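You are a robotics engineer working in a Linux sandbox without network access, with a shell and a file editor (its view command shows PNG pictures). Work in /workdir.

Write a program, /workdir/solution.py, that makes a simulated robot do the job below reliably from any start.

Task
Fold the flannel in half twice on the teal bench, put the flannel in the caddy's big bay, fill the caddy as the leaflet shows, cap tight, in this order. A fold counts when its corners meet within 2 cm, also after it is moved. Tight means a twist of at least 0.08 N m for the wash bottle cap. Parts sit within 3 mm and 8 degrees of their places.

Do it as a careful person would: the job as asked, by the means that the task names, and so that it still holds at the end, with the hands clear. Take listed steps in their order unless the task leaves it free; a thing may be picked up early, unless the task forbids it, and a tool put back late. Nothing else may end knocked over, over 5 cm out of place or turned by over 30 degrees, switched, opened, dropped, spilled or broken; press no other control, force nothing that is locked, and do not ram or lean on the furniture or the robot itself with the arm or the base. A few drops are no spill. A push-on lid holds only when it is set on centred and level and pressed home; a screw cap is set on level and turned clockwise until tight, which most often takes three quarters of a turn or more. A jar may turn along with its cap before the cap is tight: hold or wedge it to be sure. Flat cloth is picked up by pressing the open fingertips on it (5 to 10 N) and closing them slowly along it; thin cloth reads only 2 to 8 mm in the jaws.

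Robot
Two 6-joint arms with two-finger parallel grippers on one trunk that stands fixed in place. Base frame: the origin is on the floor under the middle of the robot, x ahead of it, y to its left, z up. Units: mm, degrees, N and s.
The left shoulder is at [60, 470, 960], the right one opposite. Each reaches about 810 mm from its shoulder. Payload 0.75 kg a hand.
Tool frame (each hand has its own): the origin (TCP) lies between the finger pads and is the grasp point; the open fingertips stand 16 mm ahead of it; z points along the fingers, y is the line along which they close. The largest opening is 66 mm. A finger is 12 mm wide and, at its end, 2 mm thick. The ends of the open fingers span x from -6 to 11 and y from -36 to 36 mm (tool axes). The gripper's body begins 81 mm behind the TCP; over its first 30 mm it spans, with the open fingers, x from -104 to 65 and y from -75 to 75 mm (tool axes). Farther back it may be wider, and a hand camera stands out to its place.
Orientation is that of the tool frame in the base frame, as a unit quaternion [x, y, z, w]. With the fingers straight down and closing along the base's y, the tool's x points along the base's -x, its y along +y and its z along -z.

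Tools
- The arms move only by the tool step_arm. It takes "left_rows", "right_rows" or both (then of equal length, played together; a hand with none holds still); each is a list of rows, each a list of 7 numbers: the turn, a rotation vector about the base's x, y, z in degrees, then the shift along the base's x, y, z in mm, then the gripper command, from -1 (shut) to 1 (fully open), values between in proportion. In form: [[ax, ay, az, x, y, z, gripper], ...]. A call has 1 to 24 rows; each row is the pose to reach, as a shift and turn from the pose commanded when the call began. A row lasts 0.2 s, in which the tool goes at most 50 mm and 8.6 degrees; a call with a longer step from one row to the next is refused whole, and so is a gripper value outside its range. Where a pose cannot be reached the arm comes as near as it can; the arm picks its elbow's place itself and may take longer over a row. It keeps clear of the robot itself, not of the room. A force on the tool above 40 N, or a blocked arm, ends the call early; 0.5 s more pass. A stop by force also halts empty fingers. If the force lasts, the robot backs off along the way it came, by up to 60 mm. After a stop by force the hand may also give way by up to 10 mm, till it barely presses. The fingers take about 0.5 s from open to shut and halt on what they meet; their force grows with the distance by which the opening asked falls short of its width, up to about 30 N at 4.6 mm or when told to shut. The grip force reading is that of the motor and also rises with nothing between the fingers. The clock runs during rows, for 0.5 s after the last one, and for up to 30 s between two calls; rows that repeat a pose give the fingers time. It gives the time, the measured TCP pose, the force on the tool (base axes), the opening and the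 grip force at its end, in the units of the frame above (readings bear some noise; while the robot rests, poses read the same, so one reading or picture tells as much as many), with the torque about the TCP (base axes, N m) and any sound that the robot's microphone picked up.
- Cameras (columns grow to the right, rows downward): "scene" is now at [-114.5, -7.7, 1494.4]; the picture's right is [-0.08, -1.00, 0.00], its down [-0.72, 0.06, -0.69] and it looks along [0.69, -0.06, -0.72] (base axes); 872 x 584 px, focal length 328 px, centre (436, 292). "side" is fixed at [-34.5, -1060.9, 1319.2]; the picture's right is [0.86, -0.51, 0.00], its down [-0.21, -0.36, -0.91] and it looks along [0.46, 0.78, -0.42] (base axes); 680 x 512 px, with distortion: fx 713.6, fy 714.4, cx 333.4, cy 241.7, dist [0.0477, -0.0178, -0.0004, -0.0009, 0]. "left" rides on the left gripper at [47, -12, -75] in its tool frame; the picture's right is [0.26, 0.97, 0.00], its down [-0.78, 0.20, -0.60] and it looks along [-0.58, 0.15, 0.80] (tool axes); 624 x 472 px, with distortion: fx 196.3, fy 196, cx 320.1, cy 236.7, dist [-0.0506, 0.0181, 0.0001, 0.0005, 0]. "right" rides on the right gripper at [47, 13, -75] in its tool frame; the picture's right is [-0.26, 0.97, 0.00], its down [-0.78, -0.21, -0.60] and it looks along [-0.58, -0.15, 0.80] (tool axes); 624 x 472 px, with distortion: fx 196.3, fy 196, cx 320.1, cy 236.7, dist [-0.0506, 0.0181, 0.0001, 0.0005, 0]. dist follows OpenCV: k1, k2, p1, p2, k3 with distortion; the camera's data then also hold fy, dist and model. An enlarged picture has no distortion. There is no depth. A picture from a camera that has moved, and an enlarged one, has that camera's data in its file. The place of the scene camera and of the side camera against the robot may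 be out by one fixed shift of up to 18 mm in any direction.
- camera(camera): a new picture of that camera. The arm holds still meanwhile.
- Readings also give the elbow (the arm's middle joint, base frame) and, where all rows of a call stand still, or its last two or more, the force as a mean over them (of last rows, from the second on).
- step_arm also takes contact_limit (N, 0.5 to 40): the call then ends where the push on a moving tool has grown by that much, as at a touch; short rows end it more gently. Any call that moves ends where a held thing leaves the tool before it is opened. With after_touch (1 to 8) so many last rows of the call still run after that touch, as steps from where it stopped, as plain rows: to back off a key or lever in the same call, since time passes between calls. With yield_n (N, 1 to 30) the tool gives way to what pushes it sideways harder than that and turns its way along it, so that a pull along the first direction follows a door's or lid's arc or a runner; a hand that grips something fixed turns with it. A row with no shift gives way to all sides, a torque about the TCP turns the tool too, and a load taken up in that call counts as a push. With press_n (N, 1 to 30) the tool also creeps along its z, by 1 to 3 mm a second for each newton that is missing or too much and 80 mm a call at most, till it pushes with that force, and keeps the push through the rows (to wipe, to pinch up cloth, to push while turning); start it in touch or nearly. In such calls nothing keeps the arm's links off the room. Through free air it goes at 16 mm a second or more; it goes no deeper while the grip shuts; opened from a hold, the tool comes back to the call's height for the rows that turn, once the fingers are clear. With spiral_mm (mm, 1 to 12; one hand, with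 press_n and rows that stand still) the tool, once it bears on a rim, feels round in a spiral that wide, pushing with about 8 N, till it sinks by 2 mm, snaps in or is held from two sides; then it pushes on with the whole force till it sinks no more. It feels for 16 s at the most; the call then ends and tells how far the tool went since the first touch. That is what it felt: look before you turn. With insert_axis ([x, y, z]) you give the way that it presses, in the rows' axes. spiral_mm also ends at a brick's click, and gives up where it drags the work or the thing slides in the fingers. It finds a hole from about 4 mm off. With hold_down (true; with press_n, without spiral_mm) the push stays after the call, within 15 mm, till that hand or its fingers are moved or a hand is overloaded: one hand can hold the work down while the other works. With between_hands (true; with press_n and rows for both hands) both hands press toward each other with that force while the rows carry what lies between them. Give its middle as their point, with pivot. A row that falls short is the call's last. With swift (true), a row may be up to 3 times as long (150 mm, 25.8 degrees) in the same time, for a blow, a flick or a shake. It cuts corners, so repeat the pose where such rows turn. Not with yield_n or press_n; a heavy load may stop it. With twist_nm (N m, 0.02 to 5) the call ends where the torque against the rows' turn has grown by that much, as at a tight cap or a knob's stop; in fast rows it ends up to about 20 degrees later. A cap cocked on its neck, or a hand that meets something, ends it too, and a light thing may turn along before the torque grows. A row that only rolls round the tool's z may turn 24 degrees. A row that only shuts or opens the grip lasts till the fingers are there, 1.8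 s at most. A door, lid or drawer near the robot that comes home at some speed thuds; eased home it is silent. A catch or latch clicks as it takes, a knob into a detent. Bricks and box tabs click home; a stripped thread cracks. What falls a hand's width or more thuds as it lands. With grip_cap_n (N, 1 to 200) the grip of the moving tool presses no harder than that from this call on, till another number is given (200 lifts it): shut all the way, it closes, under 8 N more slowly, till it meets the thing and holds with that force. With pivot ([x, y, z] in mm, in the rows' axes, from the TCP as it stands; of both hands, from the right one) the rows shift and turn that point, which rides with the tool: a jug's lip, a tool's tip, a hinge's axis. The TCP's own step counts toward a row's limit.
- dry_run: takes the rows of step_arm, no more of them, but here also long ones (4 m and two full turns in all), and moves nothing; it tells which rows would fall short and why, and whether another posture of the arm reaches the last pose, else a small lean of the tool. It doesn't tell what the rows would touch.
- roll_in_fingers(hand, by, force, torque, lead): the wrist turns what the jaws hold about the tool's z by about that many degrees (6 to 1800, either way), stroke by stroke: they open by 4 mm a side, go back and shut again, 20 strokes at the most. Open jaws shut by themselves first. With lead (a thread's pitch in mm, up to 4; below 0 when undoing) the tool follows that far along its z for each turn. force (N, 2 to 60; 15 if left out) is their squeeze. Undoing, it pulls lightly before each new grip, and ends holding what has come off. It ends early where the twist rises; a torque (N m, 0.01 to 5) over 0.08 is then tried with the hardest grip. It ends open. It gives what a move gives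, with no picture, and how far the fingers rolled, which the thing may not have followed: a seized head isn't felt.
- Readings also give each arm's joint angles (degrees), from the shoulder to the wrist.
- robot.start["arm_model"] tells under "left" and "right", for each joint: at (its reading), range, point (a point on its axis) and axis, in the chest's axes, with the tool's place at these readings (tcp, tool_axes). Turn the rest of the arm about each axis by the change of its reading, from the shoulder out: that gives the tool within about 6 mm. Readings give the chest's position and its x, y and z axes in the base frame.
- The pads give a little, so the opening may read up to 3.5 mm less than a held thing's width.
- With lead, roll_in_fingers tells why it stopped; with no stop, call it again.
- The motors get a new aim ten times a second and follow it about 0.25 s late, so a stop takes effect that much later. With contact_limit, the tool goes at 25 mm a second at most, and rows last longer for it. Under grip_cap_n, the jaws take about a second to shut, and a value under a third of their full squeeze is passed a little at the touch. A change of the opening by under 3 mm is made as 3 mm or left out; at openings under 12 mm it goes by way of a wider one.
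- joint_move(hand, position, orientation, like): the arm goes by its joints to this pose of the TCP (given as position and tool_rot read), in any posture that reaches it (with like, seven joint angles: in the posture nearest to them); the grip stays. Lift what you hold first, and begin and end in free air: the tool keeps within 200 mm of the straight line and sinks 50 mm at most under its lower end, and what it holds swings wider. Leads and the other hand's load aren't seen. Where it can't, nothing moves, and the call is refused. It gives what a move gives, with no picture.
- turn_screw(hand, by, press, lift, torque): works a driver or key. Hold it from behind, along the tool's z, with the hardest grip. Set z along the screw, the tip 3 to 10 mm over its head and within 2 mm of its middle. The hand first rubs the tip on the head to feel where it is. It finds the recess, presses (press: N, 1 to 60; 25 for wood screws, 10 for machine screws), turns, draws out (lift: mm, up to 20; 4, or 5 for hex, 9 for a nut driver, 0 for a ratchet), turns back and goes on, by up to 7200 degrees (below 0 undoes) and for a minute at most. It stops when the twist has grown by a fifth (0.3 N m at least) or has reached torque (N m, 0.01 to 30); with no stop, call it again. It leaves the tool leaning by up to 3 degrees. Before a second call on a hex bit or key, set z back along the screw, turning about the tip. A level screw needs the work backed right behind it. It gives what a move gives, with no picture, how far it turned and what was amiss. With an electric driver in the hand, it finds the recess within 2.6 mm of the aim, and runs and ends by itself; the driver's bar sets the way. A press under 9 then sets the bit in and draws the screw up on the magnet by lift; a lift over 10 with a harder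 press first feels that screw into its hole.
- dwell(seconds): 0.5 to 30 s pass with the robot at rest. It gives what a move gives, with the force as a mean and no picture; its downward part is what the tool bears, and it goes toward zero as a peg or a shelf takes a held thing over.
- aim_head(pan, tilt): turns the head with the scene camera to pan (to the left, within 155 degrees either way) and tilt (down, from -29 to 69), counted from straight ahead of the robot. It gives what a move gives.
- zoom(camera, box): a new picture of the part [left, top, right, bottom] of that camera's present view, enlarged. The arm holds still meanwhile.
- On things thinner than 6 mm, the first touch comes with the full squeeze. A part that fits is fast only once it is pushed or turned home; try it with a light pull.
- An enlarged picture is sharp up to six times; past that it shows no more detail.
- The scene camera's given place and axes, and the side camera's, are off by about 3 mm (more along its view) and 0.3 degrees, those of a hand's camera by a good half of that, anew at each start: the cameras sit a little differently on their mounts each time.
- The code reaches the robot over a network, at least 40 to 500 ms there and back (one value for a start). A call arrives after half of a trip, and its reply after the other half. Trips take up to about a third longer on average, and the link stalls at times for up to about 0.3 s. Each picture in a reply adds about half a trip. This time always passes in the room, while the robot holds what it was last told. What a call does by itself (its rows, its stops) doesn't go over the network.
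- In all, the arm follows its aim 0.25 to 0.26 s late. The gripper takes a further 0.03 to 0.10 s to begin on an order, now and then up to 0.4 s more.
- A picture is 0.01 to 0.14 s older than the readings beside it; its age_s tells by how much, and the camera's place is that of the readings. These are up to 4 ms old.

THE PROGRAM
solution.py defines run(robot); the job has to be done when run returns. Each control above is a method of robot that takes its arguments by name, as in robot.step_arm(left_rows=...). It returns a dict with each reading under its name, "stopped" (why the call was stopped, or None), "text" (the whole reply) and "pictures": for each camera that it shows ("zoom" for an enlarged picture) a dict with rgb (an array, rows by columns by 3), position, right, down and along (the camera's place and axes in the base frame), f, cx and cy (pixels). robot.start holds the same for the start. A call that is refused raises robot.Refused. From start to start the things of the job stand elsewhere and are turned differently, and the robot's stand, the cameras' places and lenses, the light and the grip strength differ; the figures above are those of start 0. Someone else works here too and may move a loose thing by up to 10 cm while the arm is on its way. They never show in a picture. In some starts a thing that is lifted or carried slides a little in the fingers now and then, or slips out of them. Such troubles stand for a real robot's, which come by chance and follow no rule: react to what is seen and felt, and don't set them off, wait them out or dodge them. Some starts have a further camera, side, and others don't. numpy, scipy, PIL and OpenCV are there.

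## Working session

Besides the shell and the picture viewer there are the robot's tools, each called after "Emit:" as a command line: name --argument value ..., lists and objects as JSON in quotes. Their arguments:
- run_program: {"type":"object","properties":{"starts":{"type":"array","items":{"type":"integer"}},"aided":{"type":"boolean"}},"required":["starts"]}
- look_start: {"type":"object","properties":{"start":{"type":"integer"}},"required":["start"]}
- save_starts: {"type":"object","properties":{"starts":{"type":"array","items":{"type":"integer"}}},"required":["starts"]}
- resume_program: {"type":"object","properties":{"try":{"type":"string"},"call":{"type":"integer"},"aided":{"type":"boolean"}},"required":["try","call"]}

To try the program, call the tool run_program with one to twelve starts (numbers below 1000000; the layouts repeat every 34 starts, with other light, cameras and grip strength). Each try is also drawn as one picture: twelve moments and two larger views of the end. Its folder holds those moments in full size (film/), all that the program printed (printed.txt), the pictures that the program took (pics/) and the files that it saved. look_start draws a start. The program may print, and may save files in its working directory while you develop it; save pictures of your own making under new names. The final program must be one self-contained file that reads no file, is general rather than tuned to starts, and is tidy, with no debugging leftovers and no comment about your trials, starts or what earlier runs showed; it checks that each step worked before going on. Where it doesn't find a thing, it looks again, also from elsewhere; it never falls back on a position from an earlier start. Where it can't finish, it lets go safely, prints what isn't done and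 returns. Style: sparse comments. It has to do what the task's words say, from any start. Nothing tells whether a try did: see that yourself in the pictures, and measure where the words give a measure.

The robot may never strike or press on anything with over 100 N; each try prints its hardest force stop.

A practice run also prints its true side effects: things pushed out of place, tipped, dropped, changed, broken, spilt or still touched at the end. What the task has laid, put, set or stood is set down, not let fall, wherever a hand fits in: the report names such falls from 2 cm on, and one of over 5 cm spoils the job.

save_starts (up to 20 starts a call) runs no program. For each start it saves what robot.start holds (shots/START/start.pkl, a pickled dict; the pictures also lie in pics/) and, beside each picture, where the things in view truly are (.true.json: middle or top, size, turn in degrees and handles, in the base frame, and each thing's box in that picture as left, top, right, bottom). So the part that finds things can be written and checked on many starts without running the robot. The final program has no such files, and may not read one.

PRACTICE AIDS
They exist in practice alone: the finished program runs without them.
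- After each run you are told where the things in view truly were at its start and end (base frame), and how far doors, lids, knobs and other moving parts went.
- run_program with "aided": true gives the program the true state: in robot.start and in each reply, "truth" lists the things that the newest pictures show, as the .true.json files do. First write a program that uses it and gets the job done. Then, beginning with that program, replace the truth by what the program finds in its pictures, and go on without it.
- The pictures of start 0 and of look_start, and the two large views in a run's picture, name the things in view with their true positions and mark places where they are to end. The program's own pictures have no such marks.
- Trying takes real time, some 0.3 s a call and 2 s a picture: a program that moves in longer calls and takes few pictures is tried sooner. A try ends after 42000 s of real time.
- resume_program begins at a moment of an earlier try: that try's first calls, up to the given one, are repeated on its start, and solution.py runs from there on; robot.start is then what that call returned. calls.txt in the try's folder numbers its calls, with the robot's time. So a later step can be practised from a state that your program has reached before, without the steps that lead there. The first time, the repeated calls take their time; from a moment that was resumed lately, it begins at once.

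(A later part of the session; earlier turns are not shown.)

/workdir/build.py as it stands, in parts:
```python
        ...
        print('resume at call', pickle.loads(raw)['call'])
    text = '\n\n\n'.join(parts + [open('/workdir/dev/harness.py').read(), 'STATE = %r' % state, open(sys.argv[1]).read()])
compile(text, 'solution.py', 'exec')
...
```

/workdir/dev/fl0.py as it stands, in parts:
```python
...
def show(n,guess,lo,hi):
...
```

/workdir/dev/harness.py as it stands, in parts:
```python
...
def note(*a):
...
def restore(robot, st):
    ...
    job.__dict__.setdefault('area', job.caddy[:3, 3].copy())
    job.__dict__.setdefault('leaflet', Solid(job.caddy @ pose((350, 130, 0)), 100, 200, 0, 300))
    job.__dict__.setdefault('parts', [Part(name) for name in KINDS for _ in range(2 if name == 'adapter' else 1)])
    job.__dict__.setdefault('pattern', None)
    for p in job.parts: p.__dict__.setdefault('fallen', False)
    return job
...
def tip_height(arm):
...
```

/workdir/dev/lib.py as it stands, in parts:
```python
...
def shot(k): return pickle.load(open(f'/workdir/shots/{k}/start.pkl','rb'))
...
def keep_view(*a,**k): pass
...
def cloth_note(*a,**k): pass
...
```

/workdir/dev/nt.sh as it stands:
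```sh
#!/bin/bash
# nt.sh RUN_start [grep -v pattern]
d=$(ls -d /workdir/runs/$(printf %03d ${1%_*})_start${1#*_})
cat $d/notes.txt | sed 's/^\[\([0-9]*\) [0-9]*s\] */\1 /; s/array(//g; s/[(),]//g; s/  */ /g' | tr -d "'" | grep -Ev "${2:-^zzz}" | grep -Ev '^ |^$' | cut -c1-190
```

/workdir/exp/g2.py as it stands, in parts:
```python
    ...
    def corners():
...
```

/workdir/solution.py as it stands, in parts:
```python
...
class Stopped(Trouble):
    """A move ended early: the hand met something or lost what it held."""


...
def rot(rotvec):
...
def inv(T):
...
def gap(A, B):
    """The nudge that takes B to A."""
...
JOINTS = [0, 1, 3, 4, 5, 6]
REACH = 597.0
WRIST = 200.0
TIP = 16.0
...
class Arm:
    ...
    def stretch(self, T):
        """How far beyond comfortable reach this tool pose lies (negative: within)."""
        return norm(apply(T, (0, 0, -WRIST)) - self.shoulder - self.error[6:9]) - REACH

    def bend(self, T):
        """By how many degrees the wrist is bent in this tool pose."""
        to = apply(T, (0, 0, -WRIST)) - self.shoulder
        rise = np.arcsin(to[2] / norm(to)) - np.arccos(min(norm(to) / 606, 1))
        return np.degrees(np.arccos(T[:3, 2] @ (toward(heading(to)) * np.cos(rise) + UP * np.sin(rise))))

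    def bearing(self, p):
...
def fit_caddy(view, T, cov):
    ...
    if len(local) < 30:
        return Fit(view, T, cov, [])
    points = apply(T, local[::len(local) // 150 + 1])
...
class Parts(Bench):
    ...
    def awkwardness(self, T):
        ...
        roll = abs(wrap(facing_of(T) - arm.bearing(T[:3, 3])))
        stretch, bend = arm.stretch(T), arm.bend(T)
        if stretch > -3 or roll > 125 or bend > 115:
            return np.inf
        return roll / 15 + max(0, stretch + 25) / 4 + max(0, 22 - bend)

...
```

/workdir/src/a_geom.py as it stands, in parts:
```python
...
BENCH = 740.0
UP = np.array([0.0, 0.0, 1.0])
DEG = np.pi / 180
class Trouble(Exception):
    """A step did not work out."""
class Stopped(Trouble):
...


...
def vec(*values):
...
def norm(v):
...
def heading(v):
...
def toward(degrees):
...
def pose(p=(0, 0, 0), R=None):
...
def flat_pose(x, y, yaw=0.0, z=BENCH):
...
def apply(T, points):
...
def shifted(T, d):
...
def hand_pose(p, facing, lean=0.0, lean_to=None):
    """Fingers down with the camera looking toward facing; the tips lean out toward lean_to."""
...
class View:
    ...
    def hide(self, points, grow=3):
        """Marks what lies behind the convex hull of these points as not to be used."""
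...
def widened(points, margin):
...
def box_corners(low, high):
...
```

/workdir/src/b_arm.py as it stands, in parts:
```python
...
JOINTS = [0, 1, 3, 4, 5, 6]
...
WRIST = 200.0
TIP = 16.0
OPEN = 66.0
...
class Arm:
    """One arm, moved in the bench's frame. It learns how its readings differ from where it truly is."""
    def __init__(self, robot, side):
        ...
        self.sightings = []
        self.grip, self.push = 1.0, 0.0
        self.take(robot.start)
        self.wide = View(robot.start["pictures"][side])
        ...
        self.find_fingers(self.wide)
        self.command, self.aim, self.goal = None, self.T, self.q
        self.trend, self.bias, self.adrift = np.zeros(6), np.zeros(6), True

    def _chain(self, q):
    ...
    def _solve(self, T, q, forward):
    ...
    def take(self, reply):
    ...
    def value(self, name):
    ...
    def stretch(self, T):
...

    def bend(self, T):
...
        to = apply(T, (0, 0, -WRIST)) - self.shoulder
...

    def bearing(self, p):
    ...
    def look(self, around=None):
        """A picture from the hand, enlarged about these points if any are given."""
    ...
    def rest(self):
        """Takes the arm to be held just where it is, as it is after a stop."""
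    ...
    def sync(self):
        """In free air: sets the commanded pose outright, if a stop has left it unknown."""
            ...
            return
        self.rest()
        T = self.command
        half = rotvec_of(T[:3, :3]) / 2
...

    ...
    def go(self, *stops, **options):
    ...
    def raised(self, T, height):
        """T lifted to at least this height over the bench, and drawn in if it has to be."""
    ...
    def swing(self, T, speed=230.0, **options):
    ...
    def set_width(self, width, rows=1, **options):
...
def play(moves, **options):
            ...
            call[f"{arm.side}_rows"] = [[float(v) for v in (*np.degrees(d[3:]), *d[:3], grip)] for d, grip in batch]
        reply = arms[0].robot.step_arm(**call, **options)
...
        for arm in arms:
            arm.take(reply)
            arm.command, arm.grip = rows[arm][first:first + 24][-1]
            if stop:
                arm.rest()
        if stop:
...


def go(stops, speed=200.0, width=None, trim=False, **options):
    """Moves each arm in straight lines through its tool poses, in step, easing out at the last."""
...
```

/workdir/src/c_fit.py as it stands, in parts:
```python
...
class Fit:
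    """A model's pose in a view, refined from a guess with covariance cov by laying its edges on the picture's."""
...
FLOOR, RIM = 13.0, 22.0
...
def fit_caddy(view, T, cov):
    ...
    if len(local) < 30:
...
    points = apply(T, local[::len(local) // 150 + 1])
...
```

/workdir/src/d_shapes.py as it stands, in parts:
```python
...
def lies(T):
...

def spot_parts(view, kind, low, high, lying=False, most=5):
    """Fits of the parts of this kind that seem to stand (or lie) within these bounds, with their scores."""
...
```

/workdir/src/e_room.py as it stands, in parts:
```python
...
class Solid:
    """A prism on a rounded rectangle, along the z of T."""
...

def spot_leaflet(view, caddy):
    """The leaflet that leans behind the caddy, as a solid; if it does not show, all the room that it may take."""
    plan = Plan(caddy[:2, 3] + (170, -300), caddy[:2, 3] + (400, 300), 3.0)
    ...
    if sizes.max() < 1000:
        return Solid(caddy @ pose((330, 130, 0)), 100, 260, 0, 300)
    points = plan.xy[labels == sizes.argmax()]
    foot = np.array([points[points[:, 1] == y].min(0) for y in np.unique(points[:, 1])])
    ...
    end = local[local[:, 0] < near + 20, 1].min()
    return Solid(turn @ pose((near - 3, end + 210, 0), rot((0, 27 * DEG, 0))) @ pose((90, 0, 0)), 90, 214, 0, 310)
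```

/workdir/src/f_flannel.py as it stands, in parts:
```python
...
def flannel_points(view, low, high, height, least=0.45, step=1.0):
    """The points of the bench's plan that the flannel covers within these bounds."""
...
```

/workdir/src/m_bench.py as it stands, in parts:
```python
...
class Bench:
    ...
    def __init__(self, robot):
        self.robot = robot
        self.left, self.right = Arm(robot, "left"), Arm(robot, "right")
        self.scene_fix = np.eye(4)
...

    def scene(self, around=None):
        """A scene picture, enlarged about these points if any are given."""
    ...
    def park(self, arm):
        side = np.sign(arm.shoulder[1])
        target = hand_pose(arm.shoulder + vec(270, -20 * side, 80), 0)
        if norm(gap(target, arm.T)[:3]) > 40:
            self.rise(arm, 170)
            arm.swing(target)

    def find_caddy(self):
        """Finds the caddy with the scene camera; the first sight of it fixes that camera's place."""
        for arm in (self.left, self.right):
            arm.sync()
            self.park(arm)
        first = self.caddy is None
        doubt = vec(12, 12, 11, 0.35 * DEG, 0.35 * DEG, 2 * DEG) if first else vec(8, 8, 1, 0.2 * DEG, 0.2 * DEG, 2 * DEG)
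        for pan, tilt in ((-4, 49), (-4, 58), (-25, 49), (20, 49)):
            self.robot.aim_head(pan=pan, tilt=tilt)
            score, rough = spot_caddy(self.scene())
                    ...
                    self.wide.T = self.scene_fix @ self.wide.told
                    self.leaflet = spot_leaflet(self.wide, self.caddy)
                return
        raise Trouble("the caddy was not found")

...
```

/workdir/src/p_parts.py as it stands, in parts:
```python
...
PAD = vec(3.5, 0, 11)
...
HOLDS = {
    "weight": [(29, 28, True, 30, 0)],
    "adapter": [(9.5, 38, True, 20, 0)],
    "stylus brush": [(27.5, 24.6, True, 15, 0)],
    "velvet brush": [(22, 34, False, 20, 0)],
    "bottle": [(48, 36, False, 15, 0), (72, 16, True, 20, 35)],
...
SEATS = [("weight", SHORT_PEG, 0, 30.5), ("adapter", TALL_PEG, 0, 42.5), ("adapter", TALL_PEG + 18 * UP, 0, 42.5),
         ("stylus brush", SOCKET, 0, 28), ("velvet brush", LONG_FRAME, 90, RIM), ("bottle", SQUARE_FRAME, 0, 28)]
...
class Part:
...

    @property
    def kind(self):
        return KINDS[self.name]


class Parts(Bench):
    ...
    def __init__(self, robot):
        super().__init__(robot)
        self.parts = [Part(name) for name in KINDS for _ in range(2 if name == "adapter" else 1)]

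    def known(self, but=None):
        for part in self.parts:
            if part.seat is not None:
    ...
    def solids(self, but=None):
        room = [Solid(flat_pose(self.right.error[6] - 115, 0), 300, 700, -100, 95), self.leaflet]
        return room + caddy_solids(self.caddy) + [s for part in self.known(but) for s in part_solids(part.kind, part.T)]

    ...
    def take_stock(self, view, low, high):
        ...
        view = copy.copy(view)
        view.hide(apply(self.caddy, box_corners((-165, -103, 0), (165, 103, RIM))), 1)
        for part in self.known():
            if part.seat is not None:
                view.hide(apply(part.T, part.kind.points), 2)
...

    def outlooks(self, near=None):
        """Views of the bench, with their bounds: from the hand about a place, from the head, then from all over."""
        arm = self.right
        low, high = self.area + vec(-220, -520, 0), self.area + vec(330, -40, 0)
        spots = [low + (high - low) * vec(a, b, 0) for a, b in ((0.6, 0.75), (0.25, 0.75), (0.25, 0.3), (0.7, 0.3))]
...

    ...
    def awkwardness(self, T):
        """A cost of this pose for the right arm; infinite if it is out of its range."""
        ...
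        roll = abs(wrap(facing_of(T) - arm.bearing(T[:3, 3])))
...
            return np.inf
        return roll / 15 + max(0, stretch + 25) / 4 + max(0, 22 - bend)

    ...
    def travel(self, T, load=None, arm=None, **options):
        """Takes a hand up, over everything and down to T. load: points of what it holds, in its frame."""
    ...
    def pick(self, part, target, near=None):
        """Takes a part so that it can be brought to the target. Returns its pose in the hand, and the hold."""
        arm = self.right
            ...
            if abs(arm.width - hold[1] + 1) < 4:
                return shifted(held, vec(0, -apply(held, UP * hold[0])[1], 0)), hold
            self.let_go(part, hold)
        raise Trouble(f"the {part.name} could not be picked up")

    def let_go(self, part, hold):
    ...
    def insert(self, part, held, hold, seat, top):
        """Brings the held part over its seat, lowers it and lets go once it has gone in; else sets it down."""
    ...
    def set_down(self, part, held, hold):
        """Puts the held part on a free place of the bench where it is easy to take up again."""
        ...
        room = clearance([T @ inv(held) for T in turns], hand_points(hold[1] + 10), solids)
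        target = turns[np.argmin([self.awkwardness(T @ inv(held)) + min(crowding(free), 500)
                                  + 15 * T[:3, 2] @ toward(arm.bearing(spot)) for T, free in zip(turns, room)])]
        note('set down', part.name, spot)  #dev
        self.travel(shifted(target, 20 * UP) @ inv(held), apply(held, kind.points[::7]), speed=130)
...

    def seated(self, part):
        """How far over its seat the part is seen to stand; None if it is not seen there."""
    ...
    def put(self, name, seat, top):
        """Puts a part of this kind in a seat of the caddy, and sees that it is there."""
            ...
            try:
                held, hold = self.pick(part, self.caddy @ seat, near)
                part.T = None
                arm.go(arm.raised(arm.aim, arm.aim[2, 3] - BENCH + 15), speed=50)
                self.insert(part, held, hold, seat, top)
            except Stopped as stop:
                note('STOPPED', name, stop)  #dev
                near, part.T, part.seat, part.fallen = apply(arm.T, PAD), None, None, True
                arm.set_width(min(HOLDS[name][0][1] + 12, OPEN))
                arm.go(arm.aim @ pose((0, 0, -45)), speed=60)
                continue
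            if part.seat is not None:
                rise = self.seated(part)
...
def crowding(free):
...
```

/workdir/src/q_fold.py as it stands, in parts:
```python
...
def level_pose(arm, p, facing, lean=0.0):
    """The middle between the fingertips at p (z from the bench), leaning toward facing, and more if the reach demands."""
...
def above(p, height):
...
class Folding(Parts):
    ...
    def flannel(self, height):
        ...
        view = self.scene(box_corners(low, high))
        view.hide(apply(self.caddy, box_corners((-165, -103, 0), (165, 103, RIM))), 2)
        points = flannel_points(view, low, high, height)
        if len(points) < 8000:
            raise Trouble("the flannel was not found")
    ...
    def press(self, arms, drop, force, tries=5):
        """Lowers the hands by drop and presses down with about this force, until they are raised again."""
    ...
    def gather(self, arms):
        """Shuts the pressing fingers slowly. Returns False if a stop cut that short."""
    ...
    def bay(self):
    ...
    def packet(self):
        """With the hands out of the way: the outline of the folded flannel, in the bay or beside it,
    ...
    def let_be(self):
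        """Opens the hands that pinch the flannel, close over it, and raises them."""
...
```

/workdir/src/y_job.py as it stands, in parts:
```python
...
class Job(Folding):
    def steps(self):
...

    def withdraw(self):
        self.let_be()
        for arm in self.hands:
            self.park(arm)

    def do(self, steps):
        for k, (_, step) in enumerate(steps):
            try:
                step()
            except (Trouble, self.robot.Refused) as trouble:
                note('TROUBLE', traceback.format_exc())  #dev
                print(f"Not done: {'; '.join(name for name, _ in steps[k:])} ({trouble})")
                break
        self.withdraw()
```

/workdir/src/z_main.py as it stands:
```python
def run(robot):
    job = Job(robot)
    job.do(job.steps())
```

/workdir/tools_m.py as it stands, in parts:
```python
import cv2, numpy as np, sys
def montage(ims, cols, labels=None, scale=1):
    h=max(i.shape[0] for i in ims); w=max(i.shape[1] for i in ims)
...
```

```bash
cd /workdir
python - <<'E'
import re
def sub(path,a,b,n=1):
    s=open(path).read(); assert s.count(a)>=1,(path,a); open(path,'w').write(s.replace(a,b) if n==0 else s.replace(a,b,n))
# out of reach
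sub('src/a_geom.py','''    """A move ended early: the hand met something or lost what it held."""''','''    """A move ended early: the hand met something, lost what it held, or came to the end of its reach."""''')
sub('src/b_arm.py','''        reply = arms[0].robot.step_arm(**call, **options)
        for arm in arms:
            arm.take(reply)
            arm.command, arm.grip = rows[arm][first:first + 24][-1]
            if reply["stopped"]:
                arm.rest()
        if reply["stopped"]:
            raise Stopped(reply["stopped"])''','''        reply = arms[0].robot.step_arm(**call, **options)
        stop = reply["stopped"] or next((name for name in reply if "out of reach" in name), None)
        for arm in arms:
            arm.take(reply)
            arm.command, arm.grip = rows[arm][first:first + 24][-1]
            if stop:
                arm.rest()
        if stop:
            raise Stopped(stop)''')
sub('src/b_arm.py','''        """How far beyond comfortable reach this tool pose lies (negative: within)."""
        return norm(apply(T, (0, 0, -WRIST)) - self.shoulder - self.error[6:9]) - REACH

    def bend(self, T):
        """By how many degrees the wrist is bent in this tool pose."""
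        to = apply(T, (0, 0, -WRIST)) - self.shoulder
        rise = np.arcsin(to[2] / norm(to)) - np.arccos(min(norm(to) / 606, 1))
        return np.degrees(np.arccos(T[:3, 2] @ (toward(heading(to)) * np.cos(rise) + UP * np.sin(rise))))
''','''        """How far beyond reach this tool pose lies (negative: within). Low down, the shoulder's range shortens it."""
        to = apply(T, (0, 0, -WRIST)) - self.shoulder - self.error[6:9]
        kink = 77.2 * DEG - self.limits[1, 1] - self.error[1] - np.arcsin(to[2] / norm(to))
        return norm(to) - min(REACH, LINKS * np.cos(max(kink, 0)))

    def bend(self, T):
        """By how many degrees the wrist is bent in this tool pose: in all, and downward."""
        to = apply(T, (0, 0, -WRIST)) - self.shoulder
        rise = np.arcsin(to[2] / norm(to)) - np.arccos(min(norm(to) / LINKS, 1))
        along, under = (T[:3, 2] @ (toward(heading(to)) * np.cos(a) + UP * np.sin(a)) for a in (rise, rise - np.pi / 2))
        return np.degrees(np.arccos(along)), np.degrees(np.arctan2(under, along))
''')
sub('src/b_arm.py','REACH = 597.0\n','LINKS, REACH = 606.0, 597.0\n')
sub('src/p_parts.py','''        stretch, bend = arm.stretch(T), arm.bend(T)
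        if stretch > -3 or roll > 125 or bend > 115:
            return np.inf''','''        stretch, (bend, down) = arm.stretch(T), arm.bend(T)
        if stretch > -3 or roll > 125 or bend > 115 or down < 0:
            return np.inf''')
sub('src/c_fit.py','return Fit(view, T, cov, [])','return Fit(view, T, cov, fine)')
E
cat dev/dry.py; cat > dev/x.py <<'E'
from lib import *
class R: start=shot(5)
a=Arm(R,'left')
for lean in (20,35,45,55,65):
    for r in range(600,780):
        T=hand_pose(vec(60+r,470,BENCH+14),0,lean)
        if a.stretch(T)>-8: break
    q=a._solve(T,np.radians([0,30,90,0,50,0]),a._true); print(lean,r,np.degrees(q).round(1),a.bend(T))
E
cd dev; python x.py
```

```text
# kinematic dry run of the cloth phase for each layout: least clearances by step
from lib import *
import inspect
from scipy.spatial import cKDTree
def note(*a): pass
REC=[]
def body(w): return np.r_[hand_points(w),lattice((-116,-22,-138),(-62,22,-94),11),lattice((-30,-35,-200),(30,35,-100),15),lattice((-19,-76,-100),(19,76,-73),12)]
_cmd=Arm.commands
def commands(self,path,trim=False):
    self.path=list(path); return _cmd(self,path,False)
Arm.commands=commands
def play(moves,**o):
    st=inspect.stack(0)[::-1]; st=[f for f in st if 'src/' in f.filename]; names=[f.function for f in st]; line=[f.lineno for f in st if f.filename.endswith('q_fold.py') and f.function not in ('move','press','hover','gather')][-1:]
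    step='/'.join(n for n in names if n in ('first_fold','turn','second_fold','stow','tow','slide','pinch','fold','pat','cross_wall','draw_in','centre','park','let_be','travel'))+str(line)
    n=len(next(iter(moves.values()))[0])
    for k in range(n):
        for a in moves:
            if len(getattr(a,'path',[]))==n: a.now=a.path[k]
            a.grip=float(np.broadcast_to(moves[a][1],n)[k])
        REC.append((step,[(a.now,a.width) for a in job.hands]))
    for a in moves: a.q=a.goal; a.read=a._chain(a.q)[0]; a.path=[]
import lib; lib.play=play; lib.note=note; lib.tip_height=lambda a:0
Arm.width=property(lambda a:max(3,33*(a.grip+1)))
Arm.value=lambda a,n: vec(0,0,20) if 'force' in n else np.array(a.reply[f"{a.side}_{n}"],float)
Arm.sync=lambda a:None
def rect(T,a,b):
    return Outline(apply(T,lattice((-a,-b,0),(a,b,0),3)))
class Pat:
    corners=SQUARE*HALF; middles=np.array([[0,HALF,0],[0,-HALF,0]])
    def find(s,view,guess,*a): return guess,1.0
    def patch(s,*a): return s.corners
class Dry(Job):
    def scene(s,*a): return None
    def corner(s,arm,guess,ahead,inward,layers,inset=14):
        return None if inspect.stack(0)[1].function=='left_behind' else guess
    def parked(s):
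        for a in s.hands: s.park(a)
    def flannel(s,h): s.parked(); return None,s.state
    def packet(s): s.parked(); return s.state,s.quarters
    def tow(s,arm,spot,shift,h): Job.tow(s,arm,spot,shift,h); s.state=Outline(s.state.points+shift)
    def slide(s,o,end,spots): Job.slide(s,o,end,spots); s.state=rect(end,*o.half[:2]); s.quarters=0
    def fold(s,o,layers,*a):
        Job.fold(s,o,layers,*a); _,far,edge=s.lane
        s.state=rect(flat_pose(far-75,edge+o.half[1]-3),75,o.half[1]); s.quarters=1
    def cross_wall(s,o): Job.cross_wall(s,o); s.state=rect(s.bay@pose((0,20,0)),75,80)
    def centre(s,o): Job.centre(s,o); s.state=rect(s.bay,75,75)
seen=set()
for k in (map(int,sys.argv[1:]) if sys.argv[1:] else range(34)):
    tr={t['name']:t for t in truth(k)}; c=tr['record care caddy']['centre']; key=(round(c[0]/10),round(c[1]/10))
    if key in seen and not sys.argv[1:]: continue
    seen.add(key)
    f=Fake(); f.start=shot(k); job=Dry(f); job.caddy=flat_pose(c[0],c[1]); job.area=job.caddy[:3,3]; job.pattern=Pat()
    job.leaflet=Solid(flat_pose(c[0]+205,c[1]+40)@pose(R=rot((0,27*DEG,0)))@pose((90,0,0)),90,214,0,310)
    for a in job.hands: a.rest(); a.now=a.aim
    P=np.array(tr['flannel']['own_corners'],float); o=Outline(P); job.state=rect(o.T,156,154)
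    REC.clear(); job.first_fold(); job.turn(); job.second_fold(); job.stow()
    solids=caddy_solids(job.caddy); slab=Solid(flat_pose(-115,0),300,700,-100,95)
    res={}
    for step,hands in REC:
        if 'park' in step or os.environ.get('ONLY','') not in step: continue
        pts=[apply(T,body(w)) for T,w in hands]; up=[apply(T,body(w)[body(w)[:,2]<-55]) for T,w in hands]
        d=dict(hh=cKDTree(pts[0]).query(pts[1],distance_upper_bound=60)[0].min() if norm(hands[0][0][:3,3]-hands[1][0][:3,3])<260 else 99)
        for s,p,u,(T,w),a in zip('LR',pts,up,hands,job.hands):
            d[s+'caddy']=min(x.distance(p).min() for x in solids) if T[2,3]<BENCH+120 else 99
            d[s+'leaf']=job.leaflet.distance(p).min(); d[s+'slab']=slab.distance(p).min(); d[s+'low']=u[:,2].min()-BENCH; d[s+'reach']=8-a.stretch(T)
        for n,v in d.items(): res.setdefault(step,{})[n]=min(res.get(step,{}).get(n,99),v)
    print(k,c[:2])
    for step,d in res.items():
        bad={n:round(v) for n,v in d.items() if v<(16 if 'low' in n else 7.5 if 'reach' in n else 9)}
        if bad: print('    ',step,bad)
20 658 [ 0.  67.6 37.4  0.  55.1 -0. ] (np.float64(55.05581017662598), np.float64(55.05581017662598))
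35 700 [ 0.  68.7 39.8  0.  36.5 -0. ] (np.float64(36.47101235598105), np.float64(36.47101235598105))
45 719 [ 0.  69.  43.8  0.  22.2 -0. ] (np.float64(22.21107562894209), np.float64(22.211075628942098))
55 730 [ 0.  69.4 48.7  0.   7.  -0.1] (np.float64(7.026713162727222), np.float64(7.026713162727274))
65 731 [ 0.  69.8 54.4 -0.  -9.2 -0. ] (np.float64(9.138397280220687), np.float64(-9.138397280220609))
```

```bash
cd /workdir; cat > dev/ed.py <<'E'
def sub(path,a,b,n=1):
    path='/workdir/src/'+path if '/' not in path else path
    s=open(path).read(); assert s.count(a)>=1,(path,a); assert n==0 or s.count(a)==1,('many',path,a); open(path,'w').write(s.replace(a,b))
E
cd dev; python - <<'E'
from ed import sub
sub('p_parts.py','''for _ in range(2 if name == "adapter" else 1)]

''','''for _ in range(2 if name == "adapter" else 1)]
        self.load = None

''')
sub('p_parts.py','''        view.hide(apply(self.caddy, box_corners((-165, -103, 0), (165, 103, RIM))), 1)
        for part in self.known():''','''        view.hide(apply(self.caddy, box_corners((-165, -103, 0), (165, 103, RIM))), 1)
        view.hide(apply(self.leaflet, PAGE * (1, 0.98, 1)), 0)
        for part in self.known():''')
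sub('p_parts.py','''        room = [Solid(flat_pose(self.right.error[6] - 115, 0), 300, 700, -100, 95), self.leaflet]''',
'''        room = [Solid(flat_pose(self.right.error[6] - 115, 0), 300, 700, -100, 95),
                Solid(self.leaflet @ pose((87, 0, 0)), 90, 214, 0, 310)]''')
sub('p_parts.py','''        """Takes a part so that it can be brought to the target. Returns its pose in the hand, and the hold."""''',
'''        """Takes a part so that it can be brought to the target. The load is then: part, pose in the hand, hold."""''')
sub('p_parts.py','''                return shifted(held, vec(0, -apply(held, UP * hold[0])[1], 0)), hold
''','''                self.load, part.T = (part, shifted(held, vec(0, -apply(held, UP * hold[0])[1], 0)), hold), None
                return
''')
sub('p_parts.py','''        arm = self.right
        arm.set_width(min(hold[1] + 9, OPEN), 2)''','''        arm, self.load = self.right, None
        arm.set_width(min(hold[1] + 9, OPEN), 2)''')
sub('p_parts.py','''        target = turns[np.argmin([self.awkwardness(T @ inv(held)) + min(crowding(free), 500)
                                  + 15 * T[:3, 2] @ toward(arm.bearing(spot)) for T, free in zip(turns, room)])]
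''','''        again = [self.awkwardness(hand_pose(spot, heading(-T[:3, 2]), 45 * lies(T))) for T in turns]
        target = turns[np.argmin([self.awkwardness(T @ inv(held)) + min(crowding(free), 500) + min(cost, 100) * lies(T)
                                  for T, free, cost in zip(turns, room, again)])]
''')
sub('p_parts.py','''                held, hold = self.pick(part, self.caddy @ seat, near)
                part.T = None
                arm.go(arm.raised(arm.aim, arm.aim[2, 3] - BENCH + 15), speed=50)
                self.insert(part, held, hold, seat, top)
            except Stopped as stop:
                note('STOPPED', name, stop)  #dev
                near, part.T, part.seat, part.fallen = apply(arm.T, PAD), None, None, True
                arm.set_width(min(HOLDS[name][0][1] + 12, OPEN))
                arm.go(arm.aim @ pose((0, 0, -45)), speed=60)
                continue
''','''                self.unload()
                self.pick(part, self.caddy @ seat, near)
                arm.go(arm.raised(arm.aim, arm.aim[2, 3] - BENCH + 15), speed=50)
                self.insert(*self.load, seat, top)
            except Stopped as stop:
                note('STOPPED', name, stop)  #dev
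                if not self.load or arm.width < 10:
                    near, part.T, part.seat, part.fallen = apply(arm.T, PAD), None, None, True
                    self.let_go(part, HOLDS[name][0])
                continue
''')
sub('p_parts.py','''    def seated(self, part):''','''    def unload(self):
        if self.load:
            self.rise(self.right, self.right.aim[2, 3] - BENCH + 35)
            self.set_down(*self.load)

    def seated(self, part):''')
sub('d_shapes.py','lying=False, most=5)','lying=False, most=8)')
sub('e_room.py','''def spot_leaflet(view, caddy):
    """The leaflet that leans behind the caddy, as a solid; if it does not show, all the room that it may take."""''','''PAGE = box_corners((0, -210, 0), (0, 210, 297))


def spot_leaflet(view, caddy):
    """The pose of the page that leans behind the caddy, counted from the middle of its foot; None if it does not show."""''')
sub('e_room.py','''        return Solid(caddy @ pose((330, 130, 0)), 100, 260, 0, 300)
''','''        return None
''')
sub('e_room.py','''    return Solid(turn @ pose((near - 3, end + 210, 0), rot((0, 27 * DEG, 0))) @ pose((90, 0, 0)), 90, 214, 0, 310)''',
'''    return turn @ pose((near, end + 210, 0), rot((0, 27 * DEG, 0)))''')
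sub('m_bench.py','''                    self.leaflet = spot_leaflet(self.wide, self.caddy)
                return
        raise Trouble("the caddy was not found")''','''                if self.leaflet is None:
                    self.leaflet = spot_leaflet(self.wide, self.caddy)
                if self.leaflet is not None:
                    return
        raise Trouble("the caddy and its leaflet were not found")''')
sub('m_bench.py','''        first = self.caddy is None
        doubt = vec(12, 12, 11, 0.35 * DEG, 0.35 * DEG, 2 * DEG) if first else vec(8, 8, 1, 0.2 * DEG, 0.2 * DEG, 2 * DEG)
        for pan, tilt in ((-4, 49), (-4, 58), (-25, 49), (20, 49)):
''','''        for pan, tilt in ((-4, 49), (-4, 58), (-25, 49), (20, 49), (-4, 40)):
            first = self.caddy is None
            doubt = vec(12, 12, 11, 0.35 * DEG, 0.35 * DEG, 2 * DEG) if first else vec(8, 8, 1, 0.2 * DEG, 0.2 * DEG, 2 * DEG)
''')
sub('/workdir/dev/harness.py','''    job.__dict__.setdefault('leaflet', Solid(job.caddy @ pose((350, 130, 0)), 100, 200, 0, 300))
''','''    if isinstance(job.leaflet, Solid): job.leaflet = inv(job.leaflet.back) @ pose((-87, 0, 0))
    job.__dict__.setdefault('load', None)
''')
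sub('y_job.py','''    def withdraw(self):
        self.let_be()
        for arm in self.hands:
            self.park(arm)

    def do(self, steps):
        for k, (_, step) in enumerate(steps):
            try:
                step()
            except (Trouble, self.robot.Refused) as trouble:
                note('TROUBLE', traceback.format_exc())  #dev
                print(f"Not done: {'; '.join(name for name, _ in steps[k:])} ({trouble})")
                break
        self.withdraw()
''','''    def attempt(self, step):
        """Runs a step. Returns what kept it from working, if anything did."""
        try:
            step()
        except (Trouble, self.robot.Refused, ValueError, np.linalg.LinAlgError) as trouble:
            note('TROUBLE', traceback.format_exc())  #dev
            return trouble
        return None

    def do(self, steps):
        for k, (_, step) in enumerate(steps):
            trouble = self.attempt(step)
            if trouble:
                print(f"Not done: {'; '.join(name for name, _ in steps[k:])} ({trouble})")
                break
        for step in (self.unload, self.let_be, self.park_both):
            self.attempt(step)
''')
sub('m_bench.py','''    def find_caddy(self):
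        """Finds the caddy with the scene camera; the first sight of it fixes that camera's place."""
        for arm in (self.left, self.right):
            arm.sync()
            self.park(arm)
''','''    def park_both(self):
        for arm in self.hands:
            self.park(arm)

    def find_caddy(self):
        """Finds the caddy with the scene camera; the first sight of it fixes that camera's place."""
        self.park_both()
''')
sub('m_bench.py','''        target = hand_pose(arm.shoulder + vec(270, -20 * side, 80), 0)
        if norm(gap(target, arm.T)[:3]) > 40:
            self.rise(arm, 170)
            arm.swing(target)''','''        target = hand_pose(arm.shoulder + vec(270, -20 * side, 80), 0)
        self.rise(arm, 170)
        if norm(gap(target, arm.T)[:3]) > 40:
            arm.swing(target)''')
sub('m_bench.py','''        self.left, self.right = Arm(robot, "left"), Arm(robot, "right")''','''        self.hands = self.left, self.right = Arm(robot, "left"), Arm(robot, "right")''')
sub('m_bench.py','''        for arm in (self.left, self.right):
            for _ in range(3):''','''        for arm in self.hands:
            for _ in range(3):''')
sub('q_fold.py','''    @property
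    def hands(self):
        return self.left, self.right

''','')
sub('q_fold.py','''        for arm in self.hands:
            self.park(arm)
''','''        self.park_both()
''',0)
sub('q_fold.py','''        view.hide(apply(self.caddy, box_corners((-165, -103, 0), (165, 103, RIM))), 2)
        points = flannel_points(view, low, high, height)''','''        view.hide(apply(self.caddy, box_corners((-165, -103, 0), (165, 103, RIM))), 2)
        view.hide(apply(self.leaflet, PAGE * (1, 1, 0.94) + 18 * UP), 0)
        points = flannel_points(view, low, high, height)''')
sub('/workdir/dev/harness.py','''    job.__dict__.setdefault('pattern', None)
''','''    job.__dict__.setdefault('pattern', None); job.hands = job.left, job.right
''')
E
cd ..; grep -n "rise(" src/*.py; cat > exp/r1.py <<'E'
def experiment(job):
    def rest():
        name, at, yaw, top = SEATS[-1]
        job.put(name, pose(at) @ flat_pose(0, 0, yaw, 0), top)
    job.do([('bottle', rest), ('cap', job.cap_bottle)])
E
./build.py exp/r1.py runs/058_start7/ck_part5.pkl
```

```text
src/m_bench.py:22:    def rise(self, arm, height):
src/m_bench.py:30:        self.rise(arm, 170)
src/p_parts.py:308:            self.rise(self.right, self.right.aim[2, 3] - BENCH + 35)
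src/q_fold.py:242:            self.rise(self.left, 70)
src/q_fold.py:396:            self.rise(arm, 80)
resume at call 310
2218 lines
```

```bash
cd /workdir/dev; python - <<'E'
from ed import sub
sub('b_arm.py','''        self.command, self.aim, self.goal = None, self.T, self.q
        self.trend, self.bias, self.adrift = np.zeros(6), np.zeros(6), True
''','''        self.rest()
''')
sub('b_arm.py','''        self.grip, self.push = 1.0, 0.0
''','''        self.grip = 1.0
''')
E
cd ..; ./build.py exp/r1.py runs/058_start7/ck_part5.pkl
```

```text
resume at call 310
2217 lines
```

Emit:
resume_program --try "058_start7" --call 310 --aided true

```text
start 7: the program ran to its end; ended at 554 s after 24 calls; force stops 0; side effects: none; picture: runs/060_start7/film.png
truly, at the start (base frame, mm): flannel middle [402.0, 266.0, 741.0], its own corners [[246.0, 423.0, 741.0], [245.0, 121.0, 741.0], [549.0, 115.0, 741.0], [549.0, 417.0, 743.0]], 100% lying open; teal bench top [520.0, 80.0, 740.0], turned -90.0 degrees; caddy's big bay top [451.0, -70.0, 748.0], turned -90.0 degrees; velvet record brush middle [242.0, -269.0, 758.0], turned -115.0 degrees; record wash bottle middle [383.0, -223.0, 780.0], turned -107.0 degrees; record weight middle [517.0, -308.0, 758.0], turned -141.0 degrees; spindle adapter middle [575.0, -392.0, 749.0], turned -51.0 degrees; spindle adapter middle [320.0, -273.0, 749.0], turned -163.0 degrees; stylus brush middle [401.0, -404.0, 760.0], turned 43.0 degrees; wash bottle cap middle [670.0, -215.0, 749.0], turned -3.0 degrees; brush stand middle [495.0, -235.0, 749.0], turned 180.0 degrees; record care caddy middle [385.0, -70.0, 761.0], turned -90.0 degrees
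truly, at the end (base frame, mm): flannel middle [457.0, -81.0, 752.0], its own corners [[526.0, -2.0, 751.0], [525.0, -2.0, 759.0], [528.0, -17.0, 760.0], [518.0, -5.0, 749.0]], 26% lying open; teal bench top [520.0, 80.0, 740.0], turned -90.0 degrees; caddy's big bay top [451.0, -74.0, 748.0], turned -91.0 degrees; velvet record brush middle [242.0, -269.0, 758.0], turned -115.0 degrees; record wash bottle middle [383.0, -223.0, 780.0], turned -107.0 degrees; record weight middle [318.0, -11.0, 772.0], turned -97.0 degrees; spindle adapter middle [319.0, -72.0, 786.0], turned -18.0 degrees; spindle adapter middle [315.0, -277.0, 749.0], turned -166.0 degrees; stylus brush middle [401.0, -404.0, 760.0], turned 43.0 degrees; wash bottle cap middle [670.0, -215.0, 749.0], turned -3.0 degrees
Not done: bottle; cap (the bottle could not be picked up)
```

```bash
cd /workdir; dev/nt.sh 60_7 'settle' | head -30; grep -c . runs/060_start7/calls.txt; grep -n -i "left the tool\|stopp" runs/060_start7/calls.txt | head; sed -n '243,250p' runs/060_start7/calls.txt | cut -c1-200; dev/nt.sh 58_7 'settle' | awk '$1>=220 && $1<=300' | grep -E "SEATED|STOP|pick|grip"
```

```text
310 pick bottle 4.48 tilt 0.00 facing 74.77 48 36 False 15 0
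312 closely bottle 0.00 0.00 0 [0. 0. 0. 0. 0. 0.]
314 stock bottle 0.65 0.98 109 [ 384.61 -226.36 740.02] [0.01 0.01 1. ]
314 pick bottle 4.35 tilt 0.00 facing 72.68 48 36 False 15 0
316 closely bottle 0.00 0.00 0 [0. 0. 0. 0. 0. 0.]
318 stock bottle 0.64 0.90 99 [ 384.75 -225.92 740.31] [ 0. -0.01 1. ]
318 pick bottle 4.36 tilt 0.00 facing 72.82 48 36 False 15 0
320 closely bottle 0.00 0.00 0 [0. 0. 0. 0. 0. 0.]
322 stock bottle 0.56 0.93 101 [ 384.99 -226.55 740.07] [0. 0. 1.]
322 pick bottle 4.36 tilt 0.00 facing 72.77 48 36 False 15 0
324 closely bottle 0.00 0.00 0 [0. 0. 0. 0. 0. 0.]
326 stock bottle 0.58 0.94 103 [ 384.94 -226.23 740.24] [ 0. -0.01 1. ]
326 pick bottle 4.37 tilt 0.00 facing 72.89 48 36 False 15 0
328 closely bottle 0.00 0.00 0 [0. 0. 0. 0. 0. 0.]
330 stock bottle 0.51 0.93 101 [ 385.07 -226.42 740.13] [ 0.01 -0. 1. ]
330 pick bottle 4.38 tilt 0.00 facing 72.99 48 36 False 15 0
332 closely bottle 0.00 0.00 0 [0. 0. 0. 0. 0. 0.]
332 TROUBLE Traceback most recent call last:
<run_path>.Trouble: the bottle could not be picked up
334 END wall 43.81 cpu 9.56
334
243 426.3 s zoom
244 428.4 s step_arm
245 428.4 s zoom
246 429.7 s step_arm
247 430.5 s step_arm
248 431.4 s step_arm
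249 432.6 s step_arm
250 433.6 s step_arm
221 pick weight 0.36 tilt 0.00 facing 15.00 29 28 True 30 0
228 gripped 27.40 25.80 [ 0.55 -0.05 0.26]
241 SEATED weight -2.62
241 pick adapter 19.35 tilt 0.00 facing 14.99 9.5 38 True 20 0
249 gripped 37.10 17.90 [ 0.1 -0.07 0.04]
259 SEATED adapter -1.29
259 pick adapter 8.60 tilt 0.00 facing 29.98 9.5 38 True 20 0
266 gripped 36.20 17.80 [-0.4 0.47 0.12]
276 SEATED adapter -0.98
276 pick stylus brush 2.07 tilt 0.00 facing 15.00 27.5 24.6 True 15 0
283 gripped 23.60 15.00 [1.25 0.05 0.24]
293 SEATED stylus brush 0.81
293 pick velvet brush 35.45 tilt 16.00 facing 65.64 22 34 False 20 0
300 gripped 33.30 17.70 [0.8 0.68 0.8 ]
```

View /workdir/runs/060_start7/film.png

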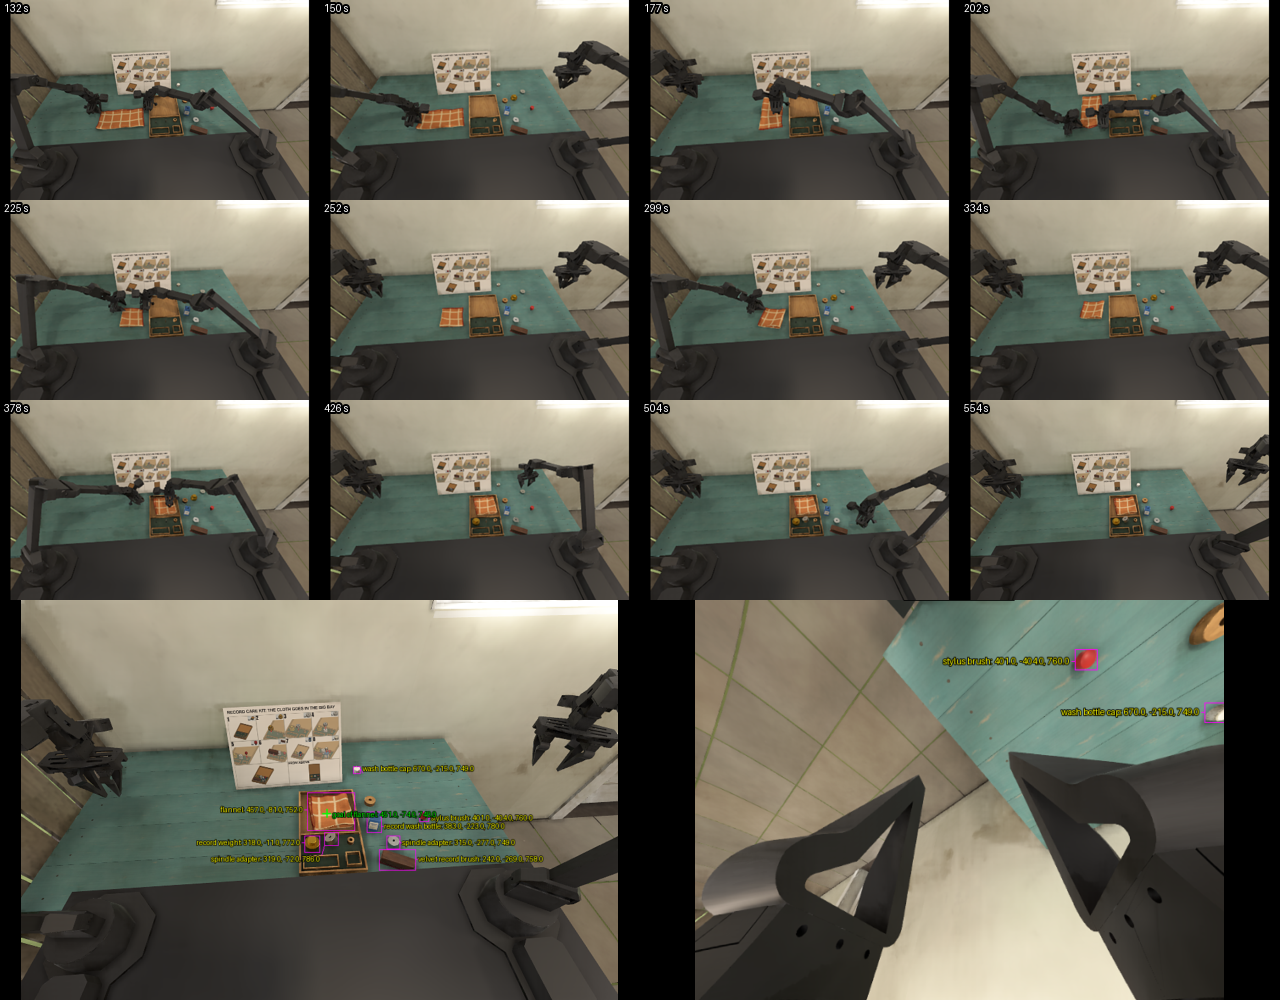

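```bash
cd /workdir/dev; python - <<'E'
from ed import sub
sub('b_arm.py','''            arm.command, arm.grip = rows[arm][first:first + 24][-1]
            if stop:
                arm.rest()
        if stop:
            raise Stopped(stop)''','''            arm.command, arm.grip = rows[arm][first:first + 24][-1]
            if norm(gap(arm.command, arm.read) * vec(1, 1, 1, 200, 200, 200)) > 70:
                stop = stop or f"the {arm.side} hand did not get there"
        if stop:
            for arm in arms:
                arm.rest()
            raise Stopped(stop)''')
E
cat > x.py <<'E'
from lib import *
E
cd ..
cat > exp/x1.py <<'E'
def snap(job, what='look'):
    cloth_note(job, job.scene(widened(apply(job.bay, [(0, 60, 0)]), 150)), what)

def cross(self, outline):
    left, right = self.hands
    ahead, inward = toward(outline.yaw), toward(outline.yaw + 90)
    pin, crease = outline.corners[3] - 36 * ahead - 26 * inward, outline.corners[1:3].mean(0) + 9 * inward
    way = self.bay[:3, 1] * (128 - apply(inv(self.bay), pin)[1])
    facings = {left: left.bearing(pin + way) - 10, right: right.bearing(crease) + 10}

    def at(arm, p, height):
        return level_pose(arm, above(p, height), facings[arm], 38 if arm is left else 30)

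    def both():
        snap(self)
        for a in self.hands:
            keep_view(a.look(), what='hand')

    self.travel(at(left, pin, 50), arm=left, width=30)
    self.travel(at(right, crease, 50), arm=right, width=42)
    go({left: [at(left, pin, 16)], right: [at(right, crease, 15)]}, speed=60, trim=True)
    self.press(self.hands, 13, 6)
    self.gather([right])
    right.go(at(right, crease + 8 * inward, 30), at(right, crease + 20 * inward, 52), speed=50)
    note('  crease', right.width); both()
    go({left: [at(left, pin + way * s, 3) for s in (0.55, 1)],
        right: [at(right, crease + way * s + slack * inward, height) for s, slack, height in ((0.55, 20, 52), (1, 12, 30))]}, speed=50)
    both()
    right.set_width(42, 3)
    start = apply(self.bay, (apply(inv(self.bay), crease)[0] + 12, 70, 0))
    right.go(shifted(right.aim, 22 * UP), speed=60)
    both()
    go({left: [at(left, pin + way + 14 * inward, 3)], right: [level_pose(right, above(start, 45), 78, 37)]}, speed=50)
    both()
    right.go(level_pose(right, above(start, 25), 78, 37), speed=50, trim=True)
    self.press([right], 14, 5)
    snap(self)
    left.go(shifted(left.aim, 50 * UP), speed=60)
    both()
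    end = apply(self.bay, (12, -53, 0))
    for s in (.2, .4, .6, .8, 1):
        right.go(level_pose(right, above(start + (end - start) * s, 11), 78, 37 * (1 - s)), speed=50)
        note('drag', right.value('wrist_force'), tip_height(right)); snap(self); keep_view(left.look(widened(apply(self.bay, [(40, 90, 10)]), 70)), what='hand')
    right.go(shifted(right.aim, 45 * UP), speed=60)
    snap(self)

def experiment(job):
    outline, _ = job.packet()
    cross(job, outline)
    job.packet()
E
./build.py exp/x1.py runs/058_start7/ck_beside.pkl
```

```text
resume at call 191
2264 lines
```

Emit:
resume_program --try "058_start7" --call 191 --aided true

```text
start 7: the program ran to its end; ended at 394 s after 56 calls; force stops 0; side effects: none; picture: runs/061_start7/film.png
truly, at the start (base frame, mm): flannel middle [402.0, 266.0, 741.0], its own corners [[246.0, 423.0, 741.0], [245.0, 121.0, 741.0], [549.0, 115.0, 741.0], [549.0, 417.0, 743.0]], 100% lying open; teal bench top [520.0, 80.0, 740.0], turned -90.0 degrees; caddy's big bay top [451.0, -70.0, 748.0], turned -90.0 degrees; velvet record brush middle [242.0, -269.0, 758.0], turned -115.0 degrees; record wash bottle middle [383.0, -223.0, 780.0], turned -107.0 degrees; record weight middle [517.0, -308.0, 758.0], turned -141.0 degrees; spindle adapter middle [575.0, -392.0, 749.0], turned -51.0 degrees; spindle adapter middle [320.0, -273.0, 749.0], turned -163.0 degrees; stylus brush middle [401.0, -404.0, 760.0], turned 43.0 degrees; wash bottle cap middle [670.0, -215.0, 749.0], turned -3.0 degrees; brush stand middle [495.0, -235.0, 749.0], turned 180.0 degrees; record care caddy middle [385.0, -70.0, 761.0], turned -90.0 degrees
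truly, at the end (base frame, mm): flannel middle [456.0, -83.0, 753.0], its own corners [[532.0, -18.0, 751.0], [531.0, -5.0, 759.0], [532.0, -20.0, 761.0], [523.0, -22.0, 749.0]], 27% lying open; teal bench top [520.0, 80.0, 740.0], turned -90.0 degrees; caddy's big bay top [451.0, -70.0, 748.0], turned -90.0 degrees; velvet record brush middle [242.0, -269.0, 758.0], turned -115.0 degrees; record wash bottle middle [383.0, -223.0, 780.0], turned -107.0 degrees; record weight middle [517.0, -308.0, 758.0], turned -141.0 degrees; spindle adapter middle [575.0, -392.0, 749.0], turned -51.0 degrees; spindle adapter middle [320.0, -273.0, 749.0], turned -163.0 degrees; stylus brush middle [401.0, -404.0, 760.0], turned 43.0 degrees; wash bottle cap middle [670.0, -215.0, 749.0], turned -3.0 degrees; brush stand middle [495.0, -235.0, 749.0], turned 180.0 degrees
```

```bash
cd /workdir; dev/nt.sh 61_7 'settle|follow' | cut -c1-150; cd dev; python corners.py 61_7; python kv.py 061_7 5 400 look hand
```

```text
192 packet 0.5000465 [[-73.0 298.0] [-92.0 157.0] [60.0 137.0] [65.0 286.0]] [161.01 151.62] -5.51 70.79
192 TRUE packet [[522 207 3] [523 217 11] [522 208 13] [514 202 1]] top 23.00 AB 10 DC 9 max 20
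196 press [left 2.2 push 6.0 f 5.6 [-3.6 2.5] right 0.7 push 6.0 f 3.9 [-2.7 -6.2]]
197 press [right 0.6 push 8.1 f 3.9 [-2.4 -2.6]]
198 press [right 0.4 push 10.2 f 5.8 [-3.4 -5. ]]
200 crease 2.40
201 TRUE look [[523 204 2] [524 215 5] [523 207 8] [515 199 1]] top 70.00 AB 9 DC 9 max 19
205 TRUE look [[523 73 2] [523 84 5] [522 77 7] [515 67 1]] top 60.00 AB 10 DC 7 max 19
210 TRUE look [[524 72 2] [523 83 5] [523 76 7] [516 67 1]] top 39.00 AB 9 DC 7 max 18
214 TRUE look [[523 81 2] [522 92 5] [522 85 7] [514 76 1]] top 37.00 AB 10 DC 7 max 18
218 press [right 9.9 push 5.0 f 2.4 [-4.9 -4.1]]
219 press [right 9.4 push 7.6 f 3.9 [-5. -5.1]]
220 press [right 9.2 push 8.7 f 4.4 [-5.6 -5. ]]
221 TRUE look [[522 81 2] [522 93 5] [521 85 8] [514 76 1]] top 37.00 AB 9 DC 9 max 19
223 TRUE look [[521 83 2] [520 94 9] [522 85 8] [513 77 1]] top 37.00 AB 10 DC 9 max 20
226 drag [-0.7 0.6 -1.3] 8.83
227 TRUE look [[519 67 1] [518 80 1] [521 68 9] [511 63 1]] top 32.00 AB 9 DC 15 max 18
229 drag [-1.4 0.7 -1.5] 9.03
230 TRUE look [[524 49 22] [523 63 25] [525 48 35] [515 47 20]] top 35.00 AB 9 DC 18 max 19
232 drag [-6.5 -5. 4.8] 8.73
233 TRUE look [[528 24 24] [527 27 40] [529 22 29] [520 24 16]] top 43.00 AB 11 DC 12 max 25
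235 drag [-6.3 -3.9 5.5] 9.11
236 TRUE look [[530 6 11] [529 19 19] [531 4 21] [522 3 9]] top 32.00 AB 9 DC 15 max 20
238 drag [-6.4 -4.9 4.7] 9.28
239 TRUE look [[534 -18 11] [532 -6 19] [534 -20 21] [525 -22 9]] top 31.00 AB 10 DC 14 max 20
242 TRUE look [[534 -20 11] [533 -7 19] [534 -22 21] [525 -24 9]] top 30.00 AB 10 DC 15 max 21
247 packet 0.50326896 [[-58.0 63.0] [-70.0 -77.0] [82.0 -95.0] [86.0 64.0]] [167.37 162.24] -3.17 54.56
247 TRUE packet [[534 -20 11] [533 -7 19] [534 -22 21] [525 -24 9]] top 30.00 AB 10 DC 15 max 21
247 END wall 286.68 cpu 4.10
== 61_7
192 packet    A[ 7 6 2]        D[ 7 16 10]      C[ 7 7 12]       zB 1 max 20 (2d 17)
201 look      A[ 7 6 1]        D[ 7 17 4]       C[ 7 9 7]        zB 1 max 19 (2d 18)
205 look      A[ 7 7 1]        D[ 5 18 4]       C[ 5 11 6]       zB 1 max 19 (2d 19)
210 look      A[ 7 6 1]        D[ 4 17 4]       C[ 5 10 6]       zB 1 max 18 (2d 17)
214 look      A[ 8 6 1]        D[ 6 17 4]       C[ 7 10 6]       zB 1 max 18 (2d 18)
221 look      A[ 7 6 1]        D[ 6 18 4]       C[ 6 10 7]       zB 1 max 19 (2d 19)
223 look      A[ 7 7 1]        D[ 5 18 8]       C[ 8 9 7]        zB 1 max 20 (2d 18)
227 look      A[ 8 5 0]        D[ 5 18 0]       C[ 10 6 8]       zB 1 max 18 (2d 18)
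230 look      A[ 9 2 2]        D[ 7 16 5]       C[ 10 2 15]      zB 20 max 19 (2d 18)
233 look      A[ 8 1 8]        D[ 7 4 24]       C[ 9 -1 13]      zB 16 max 25 (2d 9)
236 look      A[ 8 3 2]        D[ 6 16 10]      C[ 9 1 12]       zB 9 max 20 (2d 17)
239 look      A[ 9 4 2]        D[ 6 16 10]      C[ 9 2 12]       zB 9 max 20 (2d 17)
242 look      A[ 9 4 2]        D[ 7 17 10]      C[ 9 2 12]       zB 9 max 21 (2d 19)
247 packet    A[ 9 4 2]        D[ 7 17 10]      C[ 9 2 12]       zB 9 max 21 (2d 19)
27
```

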